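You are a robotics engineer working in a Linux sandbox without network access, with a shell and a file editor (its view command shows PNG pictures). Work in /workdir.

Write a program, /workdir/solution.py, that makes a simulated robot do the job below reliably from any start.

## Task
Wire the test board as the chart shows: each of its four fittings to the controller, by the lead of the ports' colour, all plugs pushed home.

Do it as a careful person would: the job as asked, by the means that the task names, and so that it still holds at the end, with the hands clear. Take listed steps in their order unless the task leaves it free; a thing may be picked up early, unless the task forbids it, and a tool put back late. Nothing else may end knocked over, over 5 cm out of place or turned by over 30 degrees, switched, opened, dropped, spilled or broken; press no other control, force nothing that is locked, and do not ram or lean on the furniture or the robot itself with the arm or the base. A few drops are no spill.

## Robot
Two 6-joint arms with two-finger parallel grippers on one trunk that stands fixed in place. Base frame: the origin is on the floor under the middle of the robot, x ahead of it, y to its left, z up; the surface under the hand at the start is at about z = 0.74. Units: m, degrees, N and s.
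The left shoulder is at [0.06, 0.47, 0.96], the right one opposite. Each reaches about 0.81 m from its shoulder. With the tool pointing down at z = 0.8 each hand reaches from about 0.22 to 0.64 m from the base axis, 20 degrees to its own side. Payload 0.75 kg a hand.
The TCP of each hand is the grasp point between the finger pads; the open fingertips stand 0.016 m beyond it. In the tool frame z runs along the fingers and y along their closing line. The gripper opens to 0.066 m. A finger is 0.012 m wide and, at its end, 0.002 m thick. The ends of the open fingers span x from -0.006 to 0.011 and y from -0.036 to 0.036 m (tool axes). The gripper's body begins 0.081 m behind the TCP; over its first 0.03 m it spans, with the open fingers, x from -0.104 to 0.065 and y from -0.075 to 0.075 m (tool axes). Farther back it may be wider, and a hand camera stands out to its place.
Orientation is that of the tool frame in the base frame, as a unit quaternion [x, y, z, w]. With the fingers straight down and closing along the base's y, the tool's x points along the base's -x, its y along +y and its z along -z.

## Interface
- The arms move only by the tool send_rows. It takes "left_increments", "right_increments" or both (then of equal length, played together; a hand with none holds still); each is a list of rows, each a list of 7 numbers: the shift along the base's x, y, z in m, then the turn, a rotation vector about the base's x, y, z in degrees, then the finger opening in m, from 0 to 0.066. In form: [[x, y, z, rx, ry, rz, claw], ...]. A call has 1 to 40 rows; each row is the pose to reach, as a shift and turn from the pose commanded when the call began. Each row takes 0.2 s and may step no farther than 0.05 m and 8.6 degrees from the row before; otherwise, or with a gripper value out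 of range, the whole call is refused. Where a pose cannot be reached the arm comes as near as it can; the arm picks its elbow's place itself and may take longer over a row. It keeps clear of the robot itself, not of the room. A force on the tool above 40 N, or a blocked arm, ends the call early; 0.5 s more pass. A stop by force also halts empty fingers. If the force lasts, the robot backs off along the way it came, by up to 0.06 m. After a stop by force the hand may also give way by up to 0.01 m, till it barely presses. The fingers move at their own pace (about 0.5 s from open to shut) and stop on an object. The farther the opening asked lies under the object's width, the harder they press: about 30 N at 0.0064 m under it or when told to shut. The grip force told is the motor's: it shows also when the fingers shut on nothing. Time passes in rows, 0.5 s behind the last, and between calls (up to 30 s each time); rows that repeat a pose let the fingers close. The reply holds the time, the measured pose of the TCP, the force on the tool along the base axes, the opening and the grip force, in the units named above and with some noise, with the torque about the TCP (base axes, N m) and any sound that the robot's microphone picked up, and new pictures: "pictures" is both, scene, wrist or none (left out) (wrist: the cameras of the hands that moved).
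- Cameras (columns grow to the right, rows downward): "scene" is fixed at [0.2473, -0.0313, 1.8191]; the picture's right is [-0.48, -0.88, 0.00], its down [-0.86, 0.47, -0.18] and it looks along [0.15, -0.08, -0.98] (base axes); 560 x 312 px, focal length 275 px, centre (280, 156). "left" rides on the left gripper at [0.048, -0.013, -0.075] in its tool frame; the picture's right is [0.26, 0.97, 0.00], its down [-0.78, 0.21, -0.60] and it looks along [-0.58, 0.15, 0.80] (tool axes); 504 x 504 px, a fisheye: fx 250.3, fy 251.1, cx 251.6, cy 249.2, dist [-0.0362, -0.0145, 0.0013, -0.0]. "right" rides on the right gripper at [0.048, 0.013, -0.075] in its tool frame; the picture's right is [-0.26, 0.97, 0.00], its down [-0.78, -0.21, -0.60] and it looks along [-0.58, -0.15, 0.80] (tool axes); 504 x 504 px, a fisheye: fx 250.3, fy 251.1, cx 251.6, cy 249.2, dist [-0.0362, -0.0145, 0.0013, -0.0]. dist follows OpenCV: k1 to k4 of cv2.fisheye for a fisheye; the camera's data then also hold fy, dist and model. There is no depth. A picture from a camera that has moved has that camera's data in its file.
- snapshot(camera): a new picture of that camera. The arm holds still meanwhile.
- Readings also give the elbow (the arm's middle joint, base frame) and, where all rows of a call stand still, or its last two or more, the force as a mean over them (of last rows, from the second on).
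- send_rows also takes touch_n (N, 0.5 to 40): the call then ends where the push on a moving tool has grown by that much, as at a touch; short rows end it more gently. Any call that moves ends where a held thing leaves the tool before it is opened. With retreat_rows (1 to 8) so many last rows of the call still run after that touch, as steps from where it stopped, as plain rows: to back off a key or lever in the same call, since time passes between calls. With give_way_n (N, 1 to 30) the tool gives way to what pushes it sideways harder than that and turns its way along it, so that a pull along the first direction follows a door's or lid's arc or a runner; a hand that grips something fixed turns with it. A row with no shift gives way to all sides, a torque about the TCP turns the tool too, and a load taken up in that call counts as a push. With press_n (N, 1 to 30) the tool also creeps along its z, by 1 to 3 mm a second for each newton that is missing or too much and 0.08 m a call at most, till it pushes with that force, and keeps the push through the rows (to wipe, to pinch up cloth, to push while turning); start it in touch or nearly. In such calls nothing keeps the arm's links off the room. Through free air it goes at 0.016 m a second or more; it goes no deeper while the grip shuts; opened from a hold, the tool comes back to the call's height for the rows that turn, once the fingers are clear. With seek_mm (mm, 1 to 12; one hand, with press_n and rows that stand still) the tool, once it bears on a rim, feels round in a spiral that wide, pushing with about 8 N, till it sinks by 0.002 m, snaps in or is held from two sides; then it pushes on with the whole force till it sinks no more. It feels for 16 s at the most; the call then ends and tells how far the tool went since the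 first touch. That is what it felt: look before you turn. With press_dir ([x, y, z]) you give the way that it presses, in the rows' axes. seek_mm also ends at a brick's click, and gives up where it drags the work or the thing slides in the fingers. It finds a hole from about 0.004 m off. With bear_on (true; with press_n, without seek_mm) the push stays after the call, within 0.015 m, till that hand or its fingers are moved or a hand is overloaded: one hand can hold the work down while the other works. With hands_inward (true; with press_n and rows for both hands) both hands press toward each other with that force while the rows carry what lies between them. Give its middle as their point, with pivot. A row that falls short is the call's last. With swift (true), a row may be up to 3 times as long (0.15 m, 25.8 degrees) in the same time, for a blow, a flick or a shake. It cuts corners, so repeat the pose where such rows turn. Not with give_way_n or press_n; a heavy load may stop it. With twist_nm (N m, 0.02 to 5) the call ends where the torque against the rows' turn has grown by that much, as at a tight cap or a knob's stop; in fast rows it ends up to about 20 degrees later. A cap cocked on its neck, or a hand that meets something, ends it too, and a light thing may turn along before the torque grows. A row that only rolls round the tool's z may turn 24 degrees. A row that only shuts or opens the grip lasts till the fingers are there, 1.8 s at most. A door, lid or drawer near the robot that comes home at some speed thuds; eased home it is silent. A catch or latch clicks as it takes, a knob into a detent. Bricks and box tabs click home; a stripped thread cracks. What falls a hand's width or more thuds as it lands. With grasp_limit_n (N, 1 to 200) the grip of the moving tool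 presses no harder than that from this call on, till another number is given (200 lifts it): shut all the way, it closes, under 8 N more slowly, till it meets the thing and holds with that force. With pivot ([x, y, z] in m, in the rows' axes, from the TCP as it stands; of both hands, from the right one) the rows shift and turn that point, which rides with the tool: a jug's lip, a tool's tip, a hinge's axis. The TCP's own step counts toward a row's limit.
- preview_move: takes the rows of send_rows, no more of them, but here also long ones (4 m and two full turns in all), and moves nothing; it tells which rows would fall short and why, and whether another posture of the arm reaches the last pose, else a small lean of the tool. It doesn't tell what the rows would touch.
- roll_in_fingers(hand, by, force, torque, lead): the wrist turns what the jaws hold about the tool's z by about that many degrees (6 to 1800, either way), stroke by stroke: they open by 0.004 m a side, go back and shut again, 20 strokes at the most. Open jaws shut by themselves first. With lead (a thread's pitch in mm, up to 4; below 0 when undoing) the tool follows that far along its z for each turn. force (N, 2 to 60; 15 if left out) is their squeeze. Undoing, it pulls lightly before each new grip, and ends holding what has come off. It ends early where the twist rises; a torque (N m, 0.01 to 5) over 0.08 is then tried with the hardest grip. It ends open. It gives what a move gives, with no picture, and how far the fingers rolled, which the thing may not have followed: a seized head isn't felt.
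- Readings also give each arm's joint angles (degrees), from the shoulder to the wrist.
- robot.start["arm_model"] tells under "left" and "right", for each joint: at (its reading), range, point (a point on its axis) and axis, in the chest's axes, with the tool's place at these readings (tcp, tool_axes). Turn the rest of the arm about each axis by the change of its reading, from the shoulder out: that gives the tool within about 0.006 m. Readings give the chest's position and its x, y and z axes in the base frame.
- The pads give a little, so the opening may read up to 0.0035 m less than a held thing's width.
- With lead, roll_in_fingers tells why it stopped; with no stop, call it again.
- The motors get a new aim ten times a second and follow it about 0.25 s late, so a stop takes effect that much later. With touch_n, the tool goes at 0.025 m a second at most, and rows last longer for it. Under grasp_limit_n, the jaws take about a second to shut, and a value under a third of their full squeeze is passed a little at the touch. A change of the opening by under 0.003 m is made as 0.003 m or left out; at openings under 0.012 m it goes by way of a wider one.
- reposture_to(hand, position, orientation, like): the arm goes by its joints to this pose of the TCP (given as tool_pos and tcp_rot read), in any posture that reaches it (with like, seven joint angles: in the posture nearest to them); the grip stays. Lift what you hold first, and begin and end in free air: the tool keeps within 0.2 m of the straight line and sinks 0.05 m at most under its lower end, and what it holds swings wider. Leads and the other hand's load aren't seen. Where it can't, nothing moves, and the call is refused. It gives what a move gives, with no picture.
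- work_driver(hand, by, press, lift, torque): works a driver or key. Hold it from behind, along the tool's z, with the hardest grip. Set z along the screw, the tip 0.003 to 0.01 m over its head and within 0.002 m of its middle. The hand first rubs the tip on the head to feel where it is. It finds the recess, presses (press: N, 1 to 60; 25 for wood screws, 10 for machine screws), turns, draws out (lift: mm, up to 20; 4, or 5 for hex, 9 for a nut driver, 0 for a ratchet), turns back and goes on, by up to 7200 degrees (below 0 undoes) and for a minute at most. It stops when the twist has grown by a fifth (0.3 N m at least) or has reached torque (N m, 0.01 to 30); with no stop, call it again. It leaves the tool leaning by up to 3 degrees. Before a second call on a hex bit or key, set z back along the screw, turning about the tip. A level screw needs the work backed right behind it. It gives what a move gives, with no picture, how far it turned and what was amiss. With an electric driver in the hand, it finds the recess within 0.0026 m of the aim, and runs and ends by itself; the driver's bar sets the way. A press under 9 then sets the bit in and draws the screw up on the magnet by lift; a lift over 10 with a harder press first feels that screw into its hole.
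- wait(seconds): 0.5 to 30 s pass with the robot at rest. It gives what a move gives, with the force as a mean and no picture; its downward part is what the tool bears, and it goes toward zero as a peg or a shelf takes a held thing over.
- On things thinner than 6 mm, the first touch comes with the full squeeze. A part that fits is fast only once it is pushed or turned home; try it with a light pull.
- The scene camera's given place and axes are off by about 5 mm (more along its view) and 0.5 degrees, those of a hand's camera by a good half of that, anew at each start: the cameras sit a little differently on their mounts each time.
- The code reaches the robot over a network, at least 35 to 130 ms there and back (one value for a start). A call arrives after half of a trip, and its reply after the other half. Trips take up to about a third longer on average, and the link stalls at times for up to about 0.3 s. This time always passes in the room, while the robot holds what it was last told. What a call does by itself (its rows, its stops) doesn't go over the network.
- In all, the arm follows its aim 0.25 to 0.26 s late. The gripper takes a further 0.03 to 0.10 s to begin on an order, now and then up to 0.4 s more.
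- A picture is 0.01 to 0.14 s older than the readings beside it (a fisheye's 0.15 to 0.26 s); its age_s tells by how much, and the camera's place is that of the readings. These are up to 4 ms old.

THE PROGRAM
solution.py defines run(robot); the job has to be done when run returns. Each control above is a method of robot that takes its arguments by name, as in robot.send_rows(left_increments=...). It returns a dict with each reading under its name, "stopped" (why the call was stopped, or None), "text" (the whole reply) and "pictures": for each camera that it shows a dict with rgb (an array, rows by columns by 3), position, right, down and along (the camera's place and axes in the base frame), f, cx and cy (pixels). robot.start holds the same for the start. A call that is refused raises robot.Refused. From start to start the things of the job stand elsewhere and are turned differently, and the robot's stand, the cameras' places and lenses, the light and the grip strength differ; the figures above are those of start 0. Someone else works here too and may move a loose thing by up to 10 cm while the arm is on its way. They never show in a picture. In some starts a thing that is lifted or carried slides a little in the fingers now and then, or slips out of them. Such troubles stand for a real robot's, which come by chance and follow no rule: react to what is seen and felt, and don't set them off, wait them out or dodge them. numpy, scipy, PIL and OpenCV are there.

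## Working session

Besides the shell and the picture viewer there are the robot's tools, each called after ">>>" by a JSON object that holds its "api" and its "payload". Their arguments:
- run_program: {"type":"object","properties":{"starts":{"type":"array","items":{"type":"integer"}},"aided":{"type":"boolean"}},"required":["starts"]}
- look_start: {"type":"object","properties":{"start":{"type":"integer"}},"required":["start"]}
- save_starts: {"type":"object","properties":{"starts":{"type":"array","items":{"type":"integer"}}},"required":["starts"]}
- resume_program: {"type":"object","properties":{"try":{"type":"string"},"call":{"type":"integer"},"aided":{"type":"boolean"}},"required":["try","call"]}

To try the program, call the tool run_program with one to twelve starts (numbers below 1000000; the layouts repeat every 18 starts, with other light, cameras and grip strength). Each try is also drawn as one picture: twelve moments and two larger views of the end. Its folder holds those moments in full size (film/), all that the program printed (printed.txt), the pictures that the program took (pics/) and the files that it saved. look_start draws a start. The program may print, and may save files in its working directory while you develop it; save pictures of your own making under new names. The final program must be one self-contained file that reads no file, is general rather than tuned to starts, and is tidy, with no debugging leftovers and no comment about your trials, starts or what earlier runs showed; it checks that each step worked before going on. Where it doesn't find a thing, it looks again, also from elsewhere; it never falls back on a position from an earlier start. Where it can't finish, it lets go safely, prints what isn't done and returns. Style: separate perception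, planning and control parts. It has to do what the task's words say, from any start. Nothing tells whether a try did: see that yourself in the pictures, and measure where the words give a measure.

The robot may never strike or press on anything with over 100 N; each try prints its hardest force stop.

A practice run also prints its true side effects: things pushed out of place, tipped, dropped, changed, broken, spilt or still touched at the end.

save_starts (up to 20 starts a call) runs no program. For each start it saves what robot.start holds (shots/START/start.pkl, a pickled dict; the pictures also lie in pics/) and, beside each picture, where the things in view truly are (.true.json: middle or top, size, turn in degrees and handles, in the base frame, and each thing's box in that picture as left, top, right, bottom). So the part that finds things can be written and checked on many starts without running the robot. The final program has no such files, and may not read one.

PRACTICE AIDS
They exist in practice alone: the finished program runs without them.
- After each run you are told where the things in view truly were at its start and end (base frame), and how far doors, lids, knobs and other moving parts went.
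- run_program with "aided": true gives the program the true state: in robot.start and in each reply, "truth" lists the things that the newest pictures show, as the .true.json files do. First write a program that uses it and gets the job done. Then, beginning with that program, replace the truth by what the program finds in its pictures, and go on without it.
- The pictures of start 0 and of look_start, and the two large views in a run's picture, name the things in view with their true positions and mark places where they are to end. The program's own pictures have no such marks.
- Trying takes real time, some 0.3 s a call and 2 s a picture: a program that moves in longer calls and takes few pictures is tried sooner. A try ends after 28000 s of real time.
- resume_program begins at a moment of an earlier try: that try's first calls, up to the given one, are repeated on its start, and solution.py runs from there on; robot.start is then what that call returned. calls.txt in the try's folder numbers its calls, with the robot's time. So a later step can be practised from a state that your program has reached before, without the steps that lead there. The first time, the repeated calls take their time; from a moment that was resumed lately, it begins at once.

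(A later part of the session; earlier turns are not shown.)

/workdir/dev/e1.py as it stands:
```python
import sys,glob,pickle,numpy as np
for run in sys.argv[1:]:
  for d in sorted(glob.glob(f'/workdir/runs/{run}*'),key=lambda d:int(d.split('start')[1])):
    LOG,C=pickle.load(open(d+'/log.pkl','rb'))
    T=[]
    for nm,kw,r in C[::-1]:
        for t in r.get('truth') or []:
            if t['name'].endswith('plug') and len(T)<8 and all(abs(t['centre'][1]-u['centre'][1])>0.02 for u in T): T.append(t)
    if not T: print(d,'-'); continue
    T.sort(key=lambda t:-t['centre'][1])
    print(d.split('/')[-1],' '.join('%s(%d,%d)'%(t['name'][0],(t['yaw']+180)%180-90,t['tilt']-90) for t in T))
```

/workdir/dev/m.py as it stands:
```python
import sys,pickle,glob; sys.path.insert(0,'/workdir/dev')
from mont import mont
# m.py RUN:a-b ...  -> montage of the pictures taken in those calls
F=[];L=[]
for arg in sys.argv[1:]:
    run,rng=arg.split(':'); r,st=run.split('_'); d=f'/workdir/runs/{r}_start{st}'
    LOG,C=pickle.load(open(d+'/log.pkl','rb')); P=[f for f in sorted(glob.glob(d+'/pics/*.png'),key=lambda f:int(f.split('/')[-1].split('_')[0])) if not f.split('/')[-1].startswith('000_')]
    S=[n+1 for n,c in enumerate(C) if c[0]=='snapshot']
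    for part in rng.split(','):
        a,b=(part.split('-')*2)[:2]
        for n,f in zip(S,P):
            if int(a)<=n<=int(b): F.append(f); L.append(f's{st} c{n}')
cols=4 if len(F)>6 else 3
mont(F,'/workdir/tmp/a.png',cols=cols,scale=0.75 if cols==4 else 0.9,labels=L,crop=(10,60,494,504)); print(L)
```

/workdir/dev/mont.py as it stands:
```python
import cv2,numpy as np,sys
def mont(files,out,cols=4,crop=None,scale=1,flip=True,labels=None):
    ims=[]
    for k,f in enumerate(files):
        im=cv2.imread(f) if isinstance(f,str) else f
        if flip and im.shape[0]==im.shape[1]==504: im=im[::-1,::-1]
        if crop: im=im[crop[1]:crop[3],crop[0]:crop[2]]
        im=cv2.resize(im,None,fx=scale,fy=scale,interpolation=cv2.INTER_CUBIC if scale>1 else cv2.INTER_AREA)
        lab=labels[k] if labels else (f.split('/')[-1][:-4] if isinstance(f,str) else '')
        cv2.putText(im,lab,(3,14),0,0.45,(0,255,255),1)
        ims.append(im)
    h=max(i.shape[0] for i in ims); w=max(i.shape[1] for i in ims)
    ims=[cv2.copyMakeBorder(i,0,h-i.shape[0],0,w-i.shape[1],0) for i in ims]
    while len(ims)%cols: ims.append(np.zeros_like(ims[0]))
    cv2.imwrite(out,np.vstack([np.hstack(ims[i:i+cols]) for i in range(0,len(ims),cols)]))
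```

```bash
cd /workdir; python3 dev/s.py 027 | sed -E 's/DROP@[0-9]+\([0-9 ]+\)( HEARD@[0-9]+\(thud\))? SETBACK@([0-9]+)\([a-z]+ plug slipped out of fingers\)/D@\2/g'; python3 dev/e1.py 027
```

```text
027_start56 555 |b~ h |g +12 h |r DROP@92(3 7) HEARD@93(thud) h? h? h |g~ h |b +12 |b +12 |r~ h |y D@229 h |y +15 |r~ h |y +15 |g D@339 h |r +12 h |r +15 |g DRAW@419(green 9.2 4.6 0.064 10) HEARD@426(pop) b:BARE |g~ h |b +12 |g +12 END@555(8 r-1,0) ## 
027_start59 482 |r +15 h |r~ h |y D@122 h? h? h |r~ h? h |y +15 |g +12 |b D@241 h |b +15 |y +15 |r D@334 h |b +15 |g +12 |r DRAW@412(red 5.4 3.9 0.058 10) h |r +15 END@482(8 ) ## 
027_start62 653 |g~ h? h |y +15 |y D@105 h |g~ h |g~ DRAW@136(green 4.2 1.6 0.076 10) h |g +12 |r~ h? h? h |g~ h |b +15 |b D@290 h |r +15 |y +15 |r DRAW@374(red 9.8 1.9 0.082 10) h? h |r DRAW@396(red 5.9 inf None None) SETBACK@408(red plug does not sit in fingers a) h |b D@431 h |r TRACKED@441(red 0.776) DRAW@441(red 9.4 inf None None) SETBACK@456(red plug does not sit in fingers a) h? h? S |b DRAW@470(blue 4.0 1.6 0.058 20) h |b +15 |g +12 |r +12 y:2.2 AGAIN@618(yellow 0.004 21 ) END@653(8 ) ## 
027_start64 747 |g~ h? h |r~ h? h |y +15 |y D@131 h |g +15 h? h? h |g~ h |r~ DRAW@207(red 7.4 1.5 0.04 10) h? h |r~ TRACKED@229(red 0.809) DRAW@229(red 5.2 5.1 0.042 20) h |r~ DRAW@250(red 6.4 2.8 0.04 10) h? h |g~ DRAW@272(green 3.4 1.1 0.046 10) h |g~ h |b +15 |b D@366 h |r +21 h? h? h? SSS |y +15 |r DROP@475(1 7) +15 |b +15 |g TRACKED@539(green 0.391) MOVED@539(green) h? SSS |g TRACKED@553(green 0.397) MOVED@553(green) |g TRACKED@559(green 0.441) MOVED@559(green) |g TRACKED@565(green 0.426) MOVED@565(green) |g TRACKED@571(green 0.441) MOVED@571(green) h |g TRACKED@579(green 0.209) MOVED@579(green) |g TRACKED@585(green 0.485) MOVED@585(green) |g TRACKED@591(green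 0.418) MOVED@591(green) |g TRACKED@597(green 0.441) MOVED@597(green) h |g TRACKED@605(green 0.313) MOVED@605(green) |g TRACKED@611(green 0.456) MOVED@611(green) |g TRACKED@617(green 0.391) MOVED@617(green) |g TRACKED@623(green 0.456) MOVED@623(green) |g TRACKED@629(green 0.471) MOVED@629(green) |g TRACKED@635(green 0.441) MOVED@635(green) |g TRACKED@641(green 0.426) MOVED@641(green) |g TRACKED@647(green 0.471) MOVED@647(green) h |g TRACKED@655(green 0.269) MOVED@655(green) |g TRACKED@661(green 0.485) MOVED@661(green) |g TRACKED@667(green 0.391) MOVED@667(green) |g TRACKED@673(green 0.5) MOVED@673(green) |g TRACKED@679(green  ##  of its 2 ends. / The last setback: the blue plug slipped out of the fingers. / 
027_start65 485 |g +12 |y~ h? h? h |r D@105 h |g~ h |b +15 |b +15 |r D@216 h |y +12 |y +15 |g D@311 h? h? h? S |r +12 h? h |g DRAW@365(green 4.0 2.4 0.04 20) h |g +15 |r DRAW@418(red 10.5 2.1 0.082 10) h |r +12 END@485(8 ) ## 
027_start68 440 |r~ h |g +15 |b D@94 h? h? h |r +12 h |y +15 |r~ h |y D@210 h |y +12 |b +12 |g~ h |b D@318 h |r +12 |b +9 |g +15 END@440(8 ) ## 
027_start69 451 |r~ h |b +12 |b D@111 h |g DRAW@123(green 4.5 3.0 0.082 10) h |g~ DRAW@145(green 4.0 2.4 0.093 10) SETBACK@152(fingers shut to 0.0000 m, which is) h? h |r +15 h |r~ h |y +12 |b DRAW@270(blue 4.0 1.4 0.052 20) h |g~ h |g~ h? h |g DROP@354(0 6) +12 SETBACK@378(left hand does not reach [ 0.462 -) SETBACK@380(left hand does not reach [ 0.462 -) SETBACK@382(left hand does not reach [ 0.462 -) SETBACK@384(left hand does not reach [ 0.462 -) SETBACK@386(left hand does not reach [ 0.462 -) SETBACK@388(left hand does not reach [ 0.462 -) SETBACK@390(left hand does not reach [ 0.462 -) SETBACK@392(left hand does not reach [ 0.462 -) SETBACK@394(left hand does not reach [ 0.462 -) SETBACK@396(left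 hand does not reach [ 0.462 -) SETBACK@398(left hand does not reach [ 0.462 -) SETBACK@400(left hand does not reach [ 0.462 -) SETBACK@402(left hand does not reach [ 0.462 -) SETBACK@404(left hand does not reach [ 0.462 -) SETBACK@406(left hand does not reach [ 0.462 -) SETBACK@408(left hand does not reach [ 0.462 -) SETBACK@410(left hand does not reach [ 0.462 -) SETBACK@412(left hand does not reach [ 0.462 -) SETBACK@414(left hand does not reach [ 0.462 -) SETBACK@416(left hand does not reach [ 0.462 -) SETBACK@418(left hand does not reach [ 0.462 -) SETBACK@420(left hand does not reach [ 0.462 -) SETBACK@422(left hand does not reach [ 0.46 ## nds. / The last setback: the left hand does not reach [ 0.462 -0.062  0.97 ]. / 
027_start70 688 |g~ h |g +12 |r D@100 h |b +15 |b +15 |r D@202 h |r~ h? h? h |g +12 |y +12 |r DRAW@311(red 10.0 10.9 0.046 20) HEARD@313(pop) SETBACK@315(red plug is no longer where it was) y:BARE h |y~ DRAW@336(yellow 3.4 6.2 0.1 10) PROPPED@338(yellow 1.0 [0.467, 0.177, 0.752]) h |r~ h |y D@391 h |y~ DRAW@400(yellow 4.0 3.5 0.094 0) h |y PROPPED@422(yellow 0.933 [0.422, 0.346, 0.758]) +12 |y DRAW@455(yellow 8.0 2.1 0.07 20) h |r~ DRAW@476(red 3.6 1.7 0.07 0) h |r~ DRAW@496(red 4.5 4.6 0.04 0) h |y +12 |r +12 |r TRACKED@588(red 0.794) PROPPED@590(red 1.0 [0.358, 0.256, 0.751]) SETBACK@595(fingers shut to 0.0181 m, which is) h |r PROPPED@608(red 1.0 [0.357, 0.255, 0.752]) SETBACK@613(fingers shut to 0.0181 m, which is) h |r PROPPED@626(red 1.0 [0.359, 0.257, 0.752]) SETBACK@631(fingers shut to 0.0181 m, which is) h |r PROPPED@644(red 1.0 [0.36, 0.259, 0.751]) SETBACK@649(fingers shut to 0.0181 m, which is) h |r PROPPED@662(red 1.0 [0.359, 0.259, 0.751]) SETBACK@667(fingers shut to 0.0181 m, which is) h SSSS END@688(8 r-117,-29) ##  / The last setback: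 the fingers shut to 0.0181 m, which is not the red lead. / 
027_start56 r(1,1) y(0,1) y(0,1) r(0,3) g(0,0) b(0,1) b(0,2) g(-1,1)
027_start59 r(0,1) y(0,0) y(0,0) r(0,-1) g(0,0) b(0,0) b(0,2) g(0,1)
027_start62 r(0,0) y(-2,0) y(0,0) r(0,0) g(1,1) b(0,1) b(0,1) g(0,-1)
027_start64 r(1,0) y(0,1) y(0,0) r(1,3) b(0,2) b(0,2) b(-28,1) g(-3,0)
027_start65 r(0,1) y(0,1) y(0,0) r(0,1) g(0,1) b(0,1) b(0,0) g(0,1)
027_start68 r(0,1) y(0,1) y(0,-1) r(0,1) g(0,2) b(1,1) b(0,2) g(0,1)
027_start69 r(0,2) y(-77,0) r(-55,0) y(0,2) g(-8,0) g(0,1) b(0,-1) b(-21,0)
027_start70 y(1,1) r(10,0) y(0,3) r(0,1) g(0,1) b(0,1) b(0,1) g(0,0)
```

```bash
cd /workdir; python3 dev/s.py 027 64 | grep -a "^  5[3-9]" | head -6 | cut -c1-120; python3 dev/s.py 027 70 | tail -3 | cut -c1-200; python3 dev/m.py 027_64:539,548-560 027_70:658-665
```

```text
  536 g393,-44,44>-15 r20 c1 TRACKED@539(green 0.391) MOVED@539(green) h? SSS KNOT@550(rg 1 1 0 4) 
  550 g416,70,102>-15 r30 c4 TRACKED@553(green 0.397) MOVED@553(green) KNOT@556(rg 1 1 0 4) 
  556 g408,69,60>-16 r30 c1 TRACKED@559(green 0.441) MOVED@559(green) KNOT@562(rg 1 1 0 4) 
  562 g415,67,98>-16 r30 c4 TRACKED@565(green 0.426) MOVED@565(green) KNOT@568(rg 1 1 0 4) 
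  568 g409,68,61>-16 r30 c1 TRACKED@571(green 0.441) MOVED@571(green) h KNOT@576(rg 1 1 0 4) 
  576 g418,65,101>-16 r30 c4 TRACKED@579(green 0.209) MOVED@579(green) KNOT@582(rg 1 1 0 4) 
  619 r331,254,8>410 l15 c2 PROPPED@626(red 1.0 [0.359, 0.257, 0.752]) SETBACK@631(fingers shut to 0.0181 m, which is) h KNOT@637(yr 1 1 0 4) 
  637 r331,256,9>410 l15 c2 PROPPED@644(red 1.0 [0.36, 0.259, 0.751]) SETBACK@649(fingers shut to 0.0181 m, which is) h KNOT@655(yr 1 1 0 4) 
  655 r330,255,9>410 l15 c2 PROPPED@662(red 1.0 [0.359, 0.259, 0.751]) SETBACK@667(fingers shut to 0.0181 m, which is) h KNOT@673(yr 1 1 0 4) S KNOT@677(yr 1 1 0 4) S KNOT@681(yr 1 1 0 4) S KNOT@685(y
['s64 c539', 's64 c548', 's64 c550', 's64 c553', 's64 c556', 's64 c559', 's70 c658', 's70 c662', 's70 c665']
```

View /workdir/tmp/a.png

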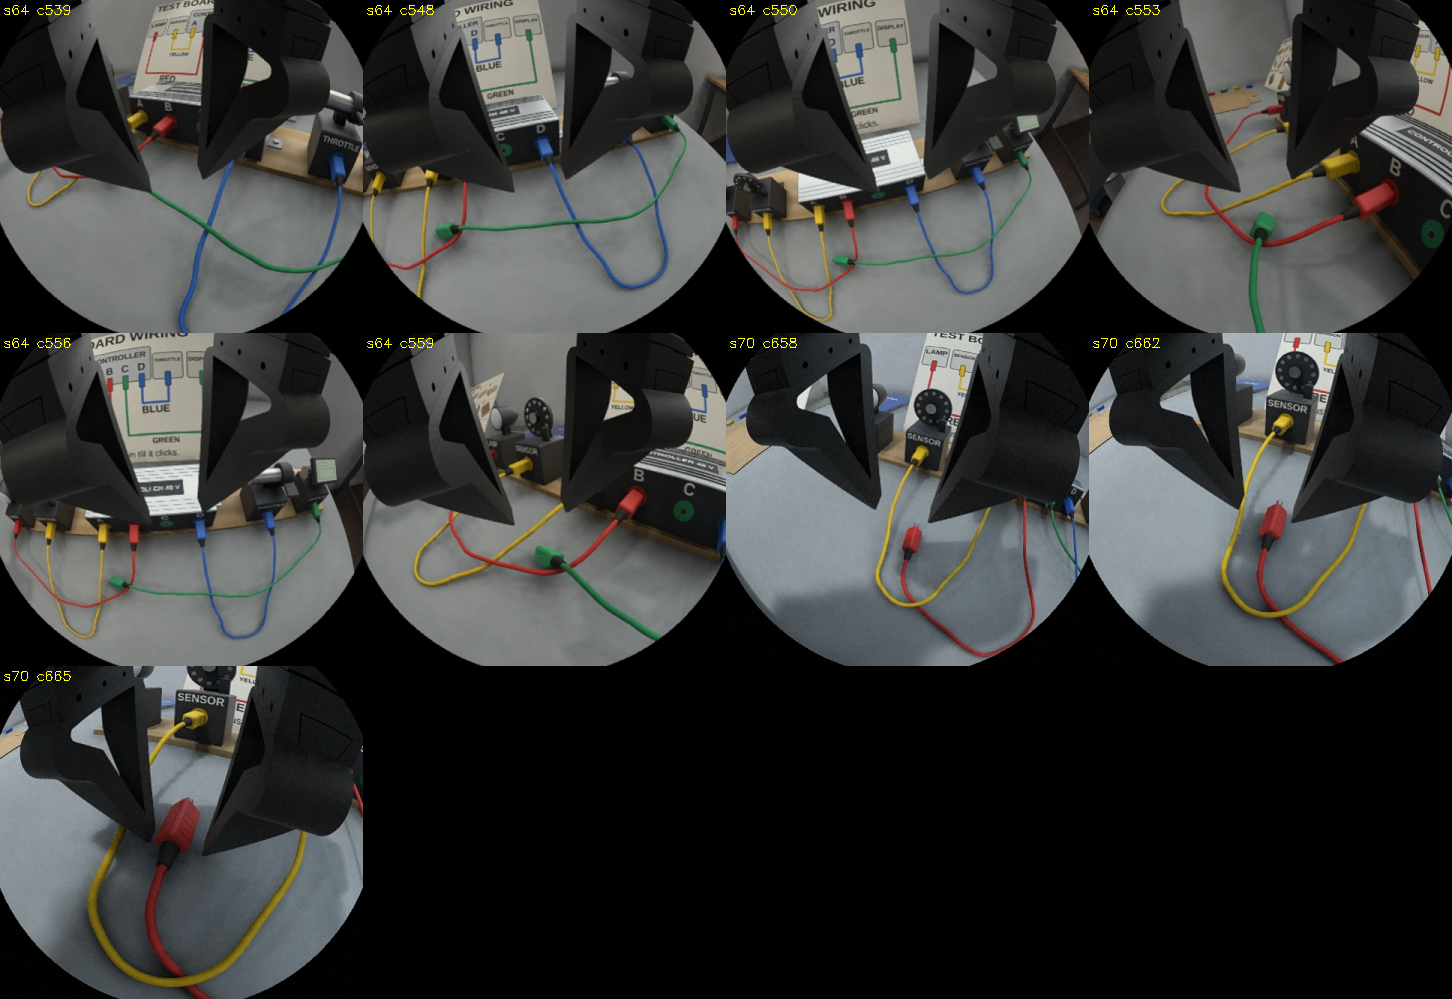

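```bash
cd /workdir; ls; wc -l src/*.py; cat src/f_job.py
```

```text
build.sh
dev
pics
release.py
runs
shots
solution.py
src
start0
tmp
  115 src/a_head.py
   36 src/a_kin.py
  442 src/b_see.py
  140 src/c_cal.py
  421 src/d_plan.py
  125 src/e_arm.py
  505 src/f_job.py
   42 src/z_dev.py
 1826 total


# ---------------------------------------------------------------- the job

# Where a hand looks from: x, y (toward its own side), z, heading (toward its own side), pitch.
SURVEY = [(0.36, 0.36, 0.92, 0, 15), (0.38, 0.24, 0.87, 20, 18), (0.36, 0.15, 0.93, -20, 14),
          (0.38, 0.06, 0.87, 15, 25), (0.35, -0.03, 0.90, -10, 25)]
CLOSER_SURVEY = [(0.40, y, 0.86, 0, 18) for y in (0.33, 0.24, 0.15, 0.06)] + [(0.39, -0.02, 0.86, -5, 30)]
SEARCH = ([(0.38, y, 0.87, 0, 15) for y in (0.36, 0.2, 0.04)] + [(0.29, y, 0.88, 0, 0) for y in (0.04, 0.2, 0.36)]
          + [(0.33, 0.48, 0.9, 20, 10), (0.40, 0.28, 0.86, -25, 18), (0.39, 0.12, 0.86, 25, 20)])
PARKED = (0.28, 0.42, 0.97, 0, 10)
CARRY_Z = TABLE_Z + 0.085
OPENING, CORD_OPENING = 0.028, 0.018
PLUG_WIDTHS, CORD_WIDTHS = (0.0115, 0.015), (0.0005, 0.008)  # what the shut fingers read
AIMS = [(0, 0), (0, 0.002), (0, -0.002)]  # where to try a hole, beside and above its seen middle
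LOOSENED = 0.0015  # a plug that has come out by this much is pushed in again
MOST_RELAYS, MOST_DRAWS = 4, 3  # for each lead
MOST_SURVEYS, MOST_SEARCHES, MOST_STEPS = 3, 3, 50


class Job:
    """Keeps the map of the table, and takes one checked step after another until every port has its plug."""

    def __init__(self, robot):
        self.arms = {side: Arm(robot, side) for side in SIDES}
        self.models = {side: arm.model for side, arm in self.arms.items()}
        self.board = Board(self.models)
        self.loose = {colour: [] for colour in COLOURS}  # the map of the plugs on the table
        self.hints = []  # (colour, place) where a plug that is not on the map was last known to be
        self.relays = {colour: [] for colour in COLOURS}  # the places from which plugs were moved aside
        self.draws = dict.fromkeys(COLOURS, 0)  # how often plugs were drawn out by their cords
        self.misses = []  # where the hand stood when taking a plug went wrong
        self.crossed = None  # the pairs of colours whose cords may be wound round each other
        self.surveys = self.vain_searches = 0
        self.parked = set()

    # ------------------------------------------------------------ getting about

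    @staticmethod
    def station(arm, x, y, z, heading, pitch):
        return Pose([x, arm.sign * y, z], frame(arm.sign * heading, pitch) @ TOOL_DOWN)

    @staticmethod
    def rise(arm):
        """Draws the empty fingers out of whatever they stand in, and goes up to where they meet nothing."""
        if arm.tool.p[2] < PORT_Z + 0.025:
            arm.move(arm.tool.shifted(-0.03 * arm.tool.R[:, 2]), step=0.01, touching=True)
        if arm.tool.p[2] < VIEW_Z - 0.015:
            arm.move(within_reach(arm.model, Pose([*arm.tool.p[:2], VIEW_Z], arm.tool.R)), step=0.02)

    def park(self, arm):
        if arm.side not in self.parked:
            self.rise(arm)
            arm.move(self.station(arm, *PARKED))
            self.parked.add(arm.side)

    def use(self, side):
        """The arm of that side, raised, with the other one out of its way."""
        for arm in self.arms.values():
            if arm.side != side:
                self.park(arm)
        self.parked.discard(side)
        self.rise(self.arms[side])
        return self.arms[side]

    def look(self, arm):
        view = arm.look()
        self.board.record(arm.side, arm.joints, view)
        return view

    def look_at(self, side, place):
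        """Looks down at a place from close by, and maps the plugs that are seen."""
        arm = self.use(side)
        arm.opening = OPENING
        arm.move(within_reach(arm.model, viewpoint(arm.model, self.board, place)[1]))
        view = self.look(arm)
        self.note_plugs(view)
        return view

    # ------------------------------------------------------------ finding things

    def leads(self):
        return [Lead.of(self.board, self.loose, colour) for colour in COLOURS]

    def missing(self, colour):
        """How many loose plugs of a colour are not on the map."""
        return sum(port.colour == colour and not port.plugged for port in self.board.ports) - len(self.loose[colour])

    def forget(self, colour):
        """Takes a lead's plugs off the map, as they may have shifted."""
        self.hints += [(colour, plug.p) for plug in self.loose[colour]]
        self.loose[colour] = []

    def note_plugs(self, view):
        """Takes the loose plugs that a picture shows into the map, each in place of the nearest known one."""
        for colour, known in self.loose.items():
            if not (known or self.missing(colour)):
                continue
            found = find_plugs(view, colour, functools.partial(self.board.open_table, view.pose.p, colour))
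            for plug in sorted(found, key=lambda plug: -np.linalg.norm(plug.p - view.pose.p)):
                older = sorted((other for other in known if other not in found),
                               key=lambda other: np.linalg.norm(other.p - plug.p))
                if older and (not self.missing(colour) or np.linalg.norm(older[0].p - plug.p) < 0.014):
                    known.remove(older[0])
                if self.missing(colour):
                    known.append(plug)

    def survey(self):
        """Finds the eight ports, learns the arms' errors from them, and maps the plugs."""
        self.surveys += 1
        views = []
        for stations in (SURVEY, CLOSER_SURVEY):
            for side in SIDES:
                arm = self.use(side)
                for station in stations:
                    arm.move(self.station(arm, *station))
                    views.append((arm.model, arm.joints, self.look(arm)))
            self.board.gather_ports()
            if self.board.complete:
                break
        if not self.board.ports:
            raise Setback("no port is to be seen")
        self.board.refine()
        for model, joints, view in views:
            view.pose = model.camera(joints, model.error)
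            self.note_plugs(view)

    def follow_hints(self):
        """Looks for the plugs that are not on the map where they were last known to be."""
        while self.hints:
            colour, place = self.hints.pop()
            if self.missing(colour):
                side = min(SIDES, key=lambda s: viewpoint(self.models[s], self.board, place)[0]
                           + 5 * (s in self.parked))
                self.look_at(side, place)
                note("HINT", side, colour, self.missing(colour))

    def search(self):
        """Looks all over the table until a loose plug is known for every free port. Tells whether that came about."""
        for side, station in itertools.product(sorted(SIDES, key=lambda s: s in self.parked), SEARCH):
            if any(self.missing(colour) for colour in COLOURS):
                arm = self.use(side)
                arm.move(self.station(arm, *station))
                self.note_plugs(self.look(arm))
                note("SEARCH", side, station, [self.missing(c) for c in COLOURS])
        return not any(self.missing(colour) for colour in COLOURS)

    def tangle(self, colours, leads):
        """Looks down on two leads. Returns their tangle, or None if a cord cannot be followed."""
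        points = np.vstack([lead.course for lead in leads])
        arm = self.use(min(SIDES, key=lambda s: 0.08 * (s in self.parked) - self.arms[s].sign * points[:, 1].mean()))
        arm.move(overview(arm.model, points))
        view = self.look(arm)
        cords = [trace_lead(view, colour, lead.ends) for colour, lead in zip(colours, leads)]
        if any(cord is None for cord in cords):
            note("NOTRACE", colours)
            return None
        knot = Tangle.of(leads, cords, first_on_top(view, colours, cords))
        note("KNOT", colours[0][0] + colours[1][0], len(crossings(*cords)[0]), *map(int, knot.counts), int(knot.cost))
        return knot

    def study_cords(self, leads):
        """The tangles, as they are now, of the leads that crossed when they were found."""
        first, tangles = self.crossed is None, []
        pairs = dict(zip(itertools.combinations(COLOURS, 2), itertools.combinations(leads, 2)))
        if first:
            self.crossed = [colours for colours, (one, other) in pairs.items()
                            if crowding(one.course, other.course) > 0.05]
        for colours in list(self.crossed):
            pair = pairs[colours]
            if all(len(lead.ends) == 2 for lead in pair) and any(lead.loose for lead in pair):
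                knot = self.tangle(colours, pair)
                if knot and first and not len(crossings(*knot.cords)[0]):
                    self.crossed.remove(colours)
                elif knot:
                    tangles.append(knot)
        return tangles

    def standout(self, port):
        """How far the plug in a port looks to stand out. If it is gone, the port is marked free and None returned."""
        for shift in (0.0, 0.025, -0.025):
            view = self.look_at(port.side, port.centre + frame(self.board.heading) @ [0, shift, 0])
            bare = any(colour == port.colour and np.linalg.norm(centre - port.centre) < 0.02
                       for colour, centre in find_rings(view, self.board.heading))
            standout = None if bare else plug_standout(view, port.colour, self.board.seat(port))
            note("check", port.colour, standout, port.standout, bare, view=view, prior=self.board.seat(port))
            if standout is not None:
                return standout
            if bare:
                break
        port.plugged = False
        self.forget(port.colour)
        self.hints.append((port.colour, port.centre - 0.03 * self.board.axis))
        return None

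    # ------------------------------------------------------------ one plug

    def hover(self, arm, colour, plug, grip):
        """Goes over a plug and looks. Returns the picture and the plug as it lies now; None if it is not there."""
        tool = within_reach(arm.model, grip.tool(plug).shifted(0.075 * UP - 0.015 * plug.R[:, 0]))
        arm.opening = OPENING
        arm.move(within_reach(arm.model, Pose([*tool.p[:2], VIEW_Z], tool.R)))
        arm.move(tool)
        view = self.look(arm)
        self.loose[colour].remove(plug)
        self.hints.append((colour, plug.p))
        self.note_plugs(view)
        same = [other for other in self.loose[colour] if np.linalg.norm(other.p - plug.p) < 0.02
                and other.R[:, 0] @ plug.R[:, 0] > np.cos(np.radians(15))]
        if same:
            return view, min(same, key=lambda other: np.linalg.norm(other.p - plug.p))
        plug, share = track_plug([view], colour, plug, [0.005, 0.005, 0.003, 1, 5, 8])
        note("TRACKED", colour, share)
        return view, plug if share > 0.7 else None

    @staticmethod
    def shut(arm, colour, widths):
        arm.fingers(0)
        if not widths[0] < arm.width < widths[1]:
            raise Setback(f"the fingers shut to {arm.width:.4f} m, which is not the {colour} lead")

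    def pick(self, arm, view, colour, plug, grip):
        """Takes a plug that a picture shows off the table, and returns its pose in the tool's frame."""
        arm.settle(grip.tool(plug).shifted(0.025 * UP), 0.0015, step=0.02)
        plug = self.measure_lying(arm, colour, plug, view)
        arm.move(grip.tool(plug).shifted(-0.003 * UP), step=0.006, touching=True)
        arm.relax()
        lying = arm.tool.inverse() @ self.measure_lying(arm, colour, plug)
        self.shut(arm, colour, PLUG_WIDTHS)
        note("held", (lying.p * 1000).round(1), turn_of(grip.held().R.T @ lying.R).round(1), arm.width)
        back = max(0.01, 0.08 - self.board.gap(arm.tool.p))
        arm.move(Pose([*(arm.tool.p - back * self.board.axis)[:2], CARRY_Z], arm.tool.R), step=0.015)
        pivot = np.degrees(np.arcsin(lying.R[:, 0] @ grip.held().R[:, 2]))
        squared = Pose(lying.p * [1, 0, 1], grip.held().R @ frame(0, pivot))
        view = arm.look()
        held = self.measure_held(arm, view, colour, squared)
        if self.draws[colour] < MOST_DRAWS and cord_over(view, colour, arm.tool @ held):
            self.draws[colour] += 0.5
            raise Setback(f"another cord is caught on the {colour} plug")
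        return held

    def draw_out(self, arm, view, colour, plug, leads):
        """If the fingers cannot get at a plug, draws it out by its cord and returns its pose in the tool's frame."""

        def hindrance(hold, own, opening):
            misses = sum(np.linalg.norm((place - hold.p)[:2]) < 0.012 for place in self.misses)
            return (40 * clutter(view, colour, hold, own, opening / 2 + 0.003) + 20 * cramped(self.board, hold)
                    + 4 * sum(lead.jostle(hold) for lead in leads) + 4 * misses)

        direct = hindrance(plug, BODY_HALF[1], OPENING)
        if direct < (3 if self.draws[colour] < MOST_DRAWS else 14):
            return None
        holds = [(hindrance(hold, CORD_RADIUS, CORD_OPENING) + (np.linalg.norm(hold.p - plug.p) / 0.06) ** 2, hold)
                 for hold in trace_cord(view, colour, plug)[1:]]
        cost, hold, grip = plan_draw(arm.model, self.board, holds)
        note("DRAW", colour, round(direct, 1), round(cost, 1), hold and np.linalg.norm(hold.p - plug.p), grip and grip.pitch)
        if cost > direct:
            return None
        self.draws[colour] += 1
        arm.opening = CORD_OPENING
        arm.move(grip.tool(hold).shifted(0.06 * UP))
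        arm.settle(grip.tool(hold).shifted(0.02 * UP), 0.0015, step=0.015)
        arm.move(grip.tool(hold).shifted(-0.004 * UP), step=0.006, touching=True)
        arm.relax()
        self.shut(arm, colour, CORD_WIDTHS)
        note("CORDW", arm.width)
        length = np.linalg.norm(hold.p - plug.p)
        arm.move(arm.tool.shifted(0.025 * UP - (length + 0.01) * hold.R[:, 0]), step=0.01, touching=True)
        return grip.held() @ Pose([length, 0, 0], np.eye(3))

    @staticmethod
    def measure_lying(arm, colour, expected, earlier=None):
        """Where a plug lies below the fingers; an earlier picture from elsewhere helps if it is propped up."""
        view = arm.look()
        plug, share = track_plug([view], colour, expected, [0.003, 0.003, 0.003, 1, 1, 5])
        if earlier and plug.p[2] > LYING_Z + 0.005:
            plug, share = max((plug, share), track_propped([earlier, view], colour, expected), key=lambda fit: fit[1])
            note("PROPPED", colour, share, plug.p)
        note("pick", share, arm=arm, colour=colour, plug=plug, view=view, prior=expected)
        if share < 0.5:
            raise Setback(f"the {colour} plug is no longer where it was")
        return plug

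    @staticmethod
    def measure_held(arm, view, colour, held):
        if arm.width < 0.01:
            raise Setback(f"the {colour} plug slipped out of the fingers")
        plug, share = track_held(view, colour, arm.tool @ held)
        note("inhand", share, (held.inverse() @ arm.tool.inverse() @ plug).p.round(4) * 1000,
             turn_of(held.R.T @ arm.tool.R.T @ plug.R).round(1), arm=arm, colour=colour, plug=plug, view=view, prior=arm.tool @ held)
        if share < 0.5:
            raise Setback(f"the {colour} plug does not sit in the fingers as it should")
        return arm.tool.inverse() @ plug

    def push_home(self, arm, hole, held, roll):
        """Feeds the pin into a hole and pushes ever harder while it sticks. Tells whether the plug snapped in."""
        axis = self.board.axis

        def offset():
            return (arm.tool @ held).place([PIN_TIP, 0, 0]) - hole.centre

        def lean(depth, force):
            goal = self.board.seat(hole, -depth, roll) @ held.inverse()
            arm.lean(goal.shifted(trim), hole.centre, axis, force)

        trim = np.zeros(3)
        arm.move(self.board.seat(hole, 0.012, roll) @ held.inverse(), step=0.008)
        for depth in (-0.009, -0.0065, -0.004, -0.002):
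            lean(depth, 0)
            trim -= 0.6 * np.clip(offset() - depth * axis, -0.003, 0.003)
            note("near", (offset() * 1000).round(1))
        note("before", (offset() * 1000).round(1), arm=arm, colour=hole.colour, plug=arm.tool @ held)
        force, depth = 0, offset() @ axis
        for _ in range(20):
            lean(depth + 0.002, force)
            before, depth = depth, offset() @ axis
            note("step", force, (offset() * 1000).round(1))
            if depth - before < 0.0012:
                force += 3
            if "snap" in arm.heard or arm.stopped or force > (24 if depth > -0.001 else 12) or depth > 0.016:
                break
        snapped = "snap" in arm.heard
        note("push", (offset() * 1000).round(1), arm.heard, force, arm.stopped, arm=arm, colour=hole.colour, plug=arm.tool @ held)
        arm.relax()
        return snapped or "snap" in arm.heard

    def insert(self, arm, port, held):
        """Carries the held plug to its port and pushes it home. Returns its pose in the hand if it did not go in."""
        board, colour = self.board, port.colour
        cost, roll = best_roll(arm.model, board, port, held)
        if cost < np.inf:
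            arm.move((board.seat(port, 0.05, roll) @ held.inverse()).shifted(0.035 * UP), step=0.02)
            arm.settle(board.seat(port, 0.032, roll) @ held.inverse(), 0.002, step=0.008)
            for aim in AIMS:
                view = arm.look()
                held = self.measure_held(arm, view, colour, held)
                centre, share = fit_ring(view, colour, port.centre, board.heading, [0.0004, 0.003, 0.003])
                note("ring", share, ((centre - port.centre) * 1000).round(1), hole=port.centre)
                hole = Port(colour, (centre if share > 0.4 else port.centre) + frame(board.heading) @ [0, *aim])
                if self.push_home(arm, hole, held, roll):
                    port.plugged, port.side, port.joints = True, arm.side, arm.joints
                    return None
                arm.move(board.seat(port, 0.032, roll) @ held.inverse(), step=0.005, touching=True)
        port.failures += 1
        return held

    def lay_down(self, arm, colour, held, spots):
        """Lays the held plug on the best free spot that the arm reaches, and lets go."""
        _, spot = best_spot(arm.model, self.board, held, spots)
        if spot is None:
            raise Setback(f"there is no place to lay the {colour} plug down")
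        note("LAY", spot.p, heading_of(spot.R[:, 0]))
        tool = spot @ held.inverse()
        arm.move(Pose([*arm.tool.p[:2], CARRY_Z], arm.tool.R), step=0.015)
        arm.move(Pose([*tool.p[:2], CARRY_Z], tool.R), step=0.02)
        arm.move(tool.shifted(0.001 * UP), step=0.008, touching=True)
        arm.fingers(OPENING)
        self.hints.append((colour, spot.p))

    def let_go(self, arm, colour):
        """Opens the fingers; what they still hold is first lowered to the table, a little way back from the ports."""
        try:
            if arm.width > CORD_WIDTHS[0] and arm.tool.p[2] > PORT_Z - 0.01:
                tool = arm.tool.shifted(-max(0, 0.07 - self.board.gap(arm.tool.p)) * self.board.axis)
                arm.move(tool, step=0.008, touching=True)
                arm.move(Pose([*tool.p[:2], LYING_Z + TIP_HEIGHT + 0.004], tool.R), step=0.008, touching=True)
        finally:
            self.hints.append((colour, arm.tool.p))
            arm.fingers(OPENING)

    def carry_out(self, move):
        """Takes a plug and brings it to its port or, where that is not meant or does not work, to a free spot."""
        port, colour, leads = move.port, move.port.colour, self.leads()
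        arm = self.use(move.side)
        view, plug = self.hover(arm, colour, move.plug, move.grip)
        if plug is None:
            note("MOVED", colour)
            port.failures += 0.2
            return
        self.forget(colour)
        if move.spots:
            self.relays[colour].append(plug.p)
        try:
            held = self.draw_out(arm, view, colour, plug, leads)
            if held is None:
                held = self.pick(arm, view, colour, plug, move.grip)
                if not move.spots:
                    held = self.insert(arm, port, held)
            if held:
                self.lay_down(arm, colour, held, move.spots or rate_spots(self.board, leads, move.plug, port))
        except Setback:
            port.failures += 1
            self.misses.append(arm.tool.p)
            if arm.opening == 0:
                self.let_go(arm, colour)
            raise
        if port.plugged:
            arm.fingers(OPENING)
            port.standout = min(self.standout(port) or 0.0, 0.0003)

    def press_again(self, port, standout):
        """Takes a plug that has worked loose in its port as it was held before, and pushes it home again."""
        arm, axis = self.use(port.side), self.board.axis
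        seated = arm.model.tool(port.joints)
        tool = seated.shifted(-standout * axis)
        arm.move(within_reach(arm.model, Pose([*(tool.p - 0.03 * axis)[:2], VIEW_Z], tool.R)))
        arm.settle(tool.shifted(-0.03 * tool.R[:, 2]), 0.001, step=0.015)
        arm.settle(tool, 0.0015, step=0.005)
        try:
            arm.fingers(0)
            for force in range(3, 22, 3):
                if arm.width < PLUG_WIDTHS[0] or "snap" in arm.heard or arm.stopped:
                    break
                arm.lean(seated, port.centre, axis, force)
                note("again", force, ((arm.tool.p - seated.p) * 1000).round(1), arm.heard, arm.width)
            note("AGAIN", port.colour, standout, force, arm.heard)
            arm.relax()
        finally:
            arm.fingers(OPENING)

    # ------------------------------------------------------------ all of them

    def inspect(self):
        """Looks at every plug that was put in and presses on any that has come loose. Tells whether all were home."""
        home = True
        for port in sorted(self.board.ports, key=lambda port: port.side in self.parked):
            if port.plugged:
                standout = self.standout(port)
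                if standout is None:
                    home = False
                elif standout > port.standout + LOOSENED:
                    home = False
                    self.press_again(port, standout - port.standout)
                    port.standout = min(self.standout(port) or 0.0, port.standout + 0.001)
        return home

    def may_relay(self, colour, plug):
        """Whether moving a plug aside is still worth a try; it is not where its cord has sprung it back."""
        places = self.relays[colour]
        return len(places) < MOST_RELAYS and all(np.linalg.norm(place - plug.p) > 0.015 for place in places)

    def transfer(self):
        """Brings the map up to date, and makes the best next move; if there is none, maps the table anew."""
        self.follow_hints()
        if not self.vain_searches:
            self.vain_searches += not self.search()
        self.board.refine()
        leads = self.leads()
        tangles = self.study_cords(leads)
        note("map", job=self)
        move = next_move(self.models, self.board, leads, tangles, self.may_relay)
        if move is None:
            self.vain_searches += 1
            for colour in COLOURS:
                self.forget(colour)
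            self.search()
            return
        note("PLAN", move.port.colour, move.plug.p.round(3), round(heading_of(move.plug.R[:, 0])), "to", move.port.centre.round(3),
             move.side, move.grip.pitch, move.grip.roll, move.grip.swing, round(move.cost, 1), 0, bool(move.spots))
        self.carry_out(move)

    def step(self):
        """Does what is next. Tells whether every port that was found holds its plug."""
        ports = self.board.ports
        if not ports or not self.board.complete and self.surveys < MOST_SURVEYS:
            self.survey()
        elif all(port.plugged for port in ports) or any(arm.popped for arm in self.arms.values()):
            for arm in self.arms.values():
                arm.popped = False
            return self.inspect() and all(port.plugged for port in ports)
        else:
            self.transfer()
        return False

    def wire(self):
        """Takes steps until the job is done or nothing more can be done; then clears the hands away."""
        done, trouble = False, None
        for _ in range(MOST_STEPS):
            try:
                done = self.step()
            except Setback as setback:
                note("SETBACK", str(setback)[:80])
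                trouble = setback
            if done or self.vain_searches > MOST_SEARCHES or self.surveys > MOST_SURVEYS:
                break
        for arm in self.arms.values():
            with contextlib.suppress(Setback):
                self.park(arm)
        if not (done and self.board.complete):
            self.report(trouble)

    def report(self, trouble):
        """Prints what is not done."""
        counts = {colour: sum(port.plugged for port in self.board.ports if port.colour == colour) for colour in COLOURS}
        for colour, count in counts.items():
            if count < 2:
                print(f"Not done: the {colour} lead is plugged in at {count} of its 2 ends.")
        if min(counts.values()) == 2:
            print("Not done: all plugs are in, but not all could be confirmed to be home.")
        if trouble:
            print(f"The last setback: {trouble}.")


def run(robot):
    Job(robot).wire()
```

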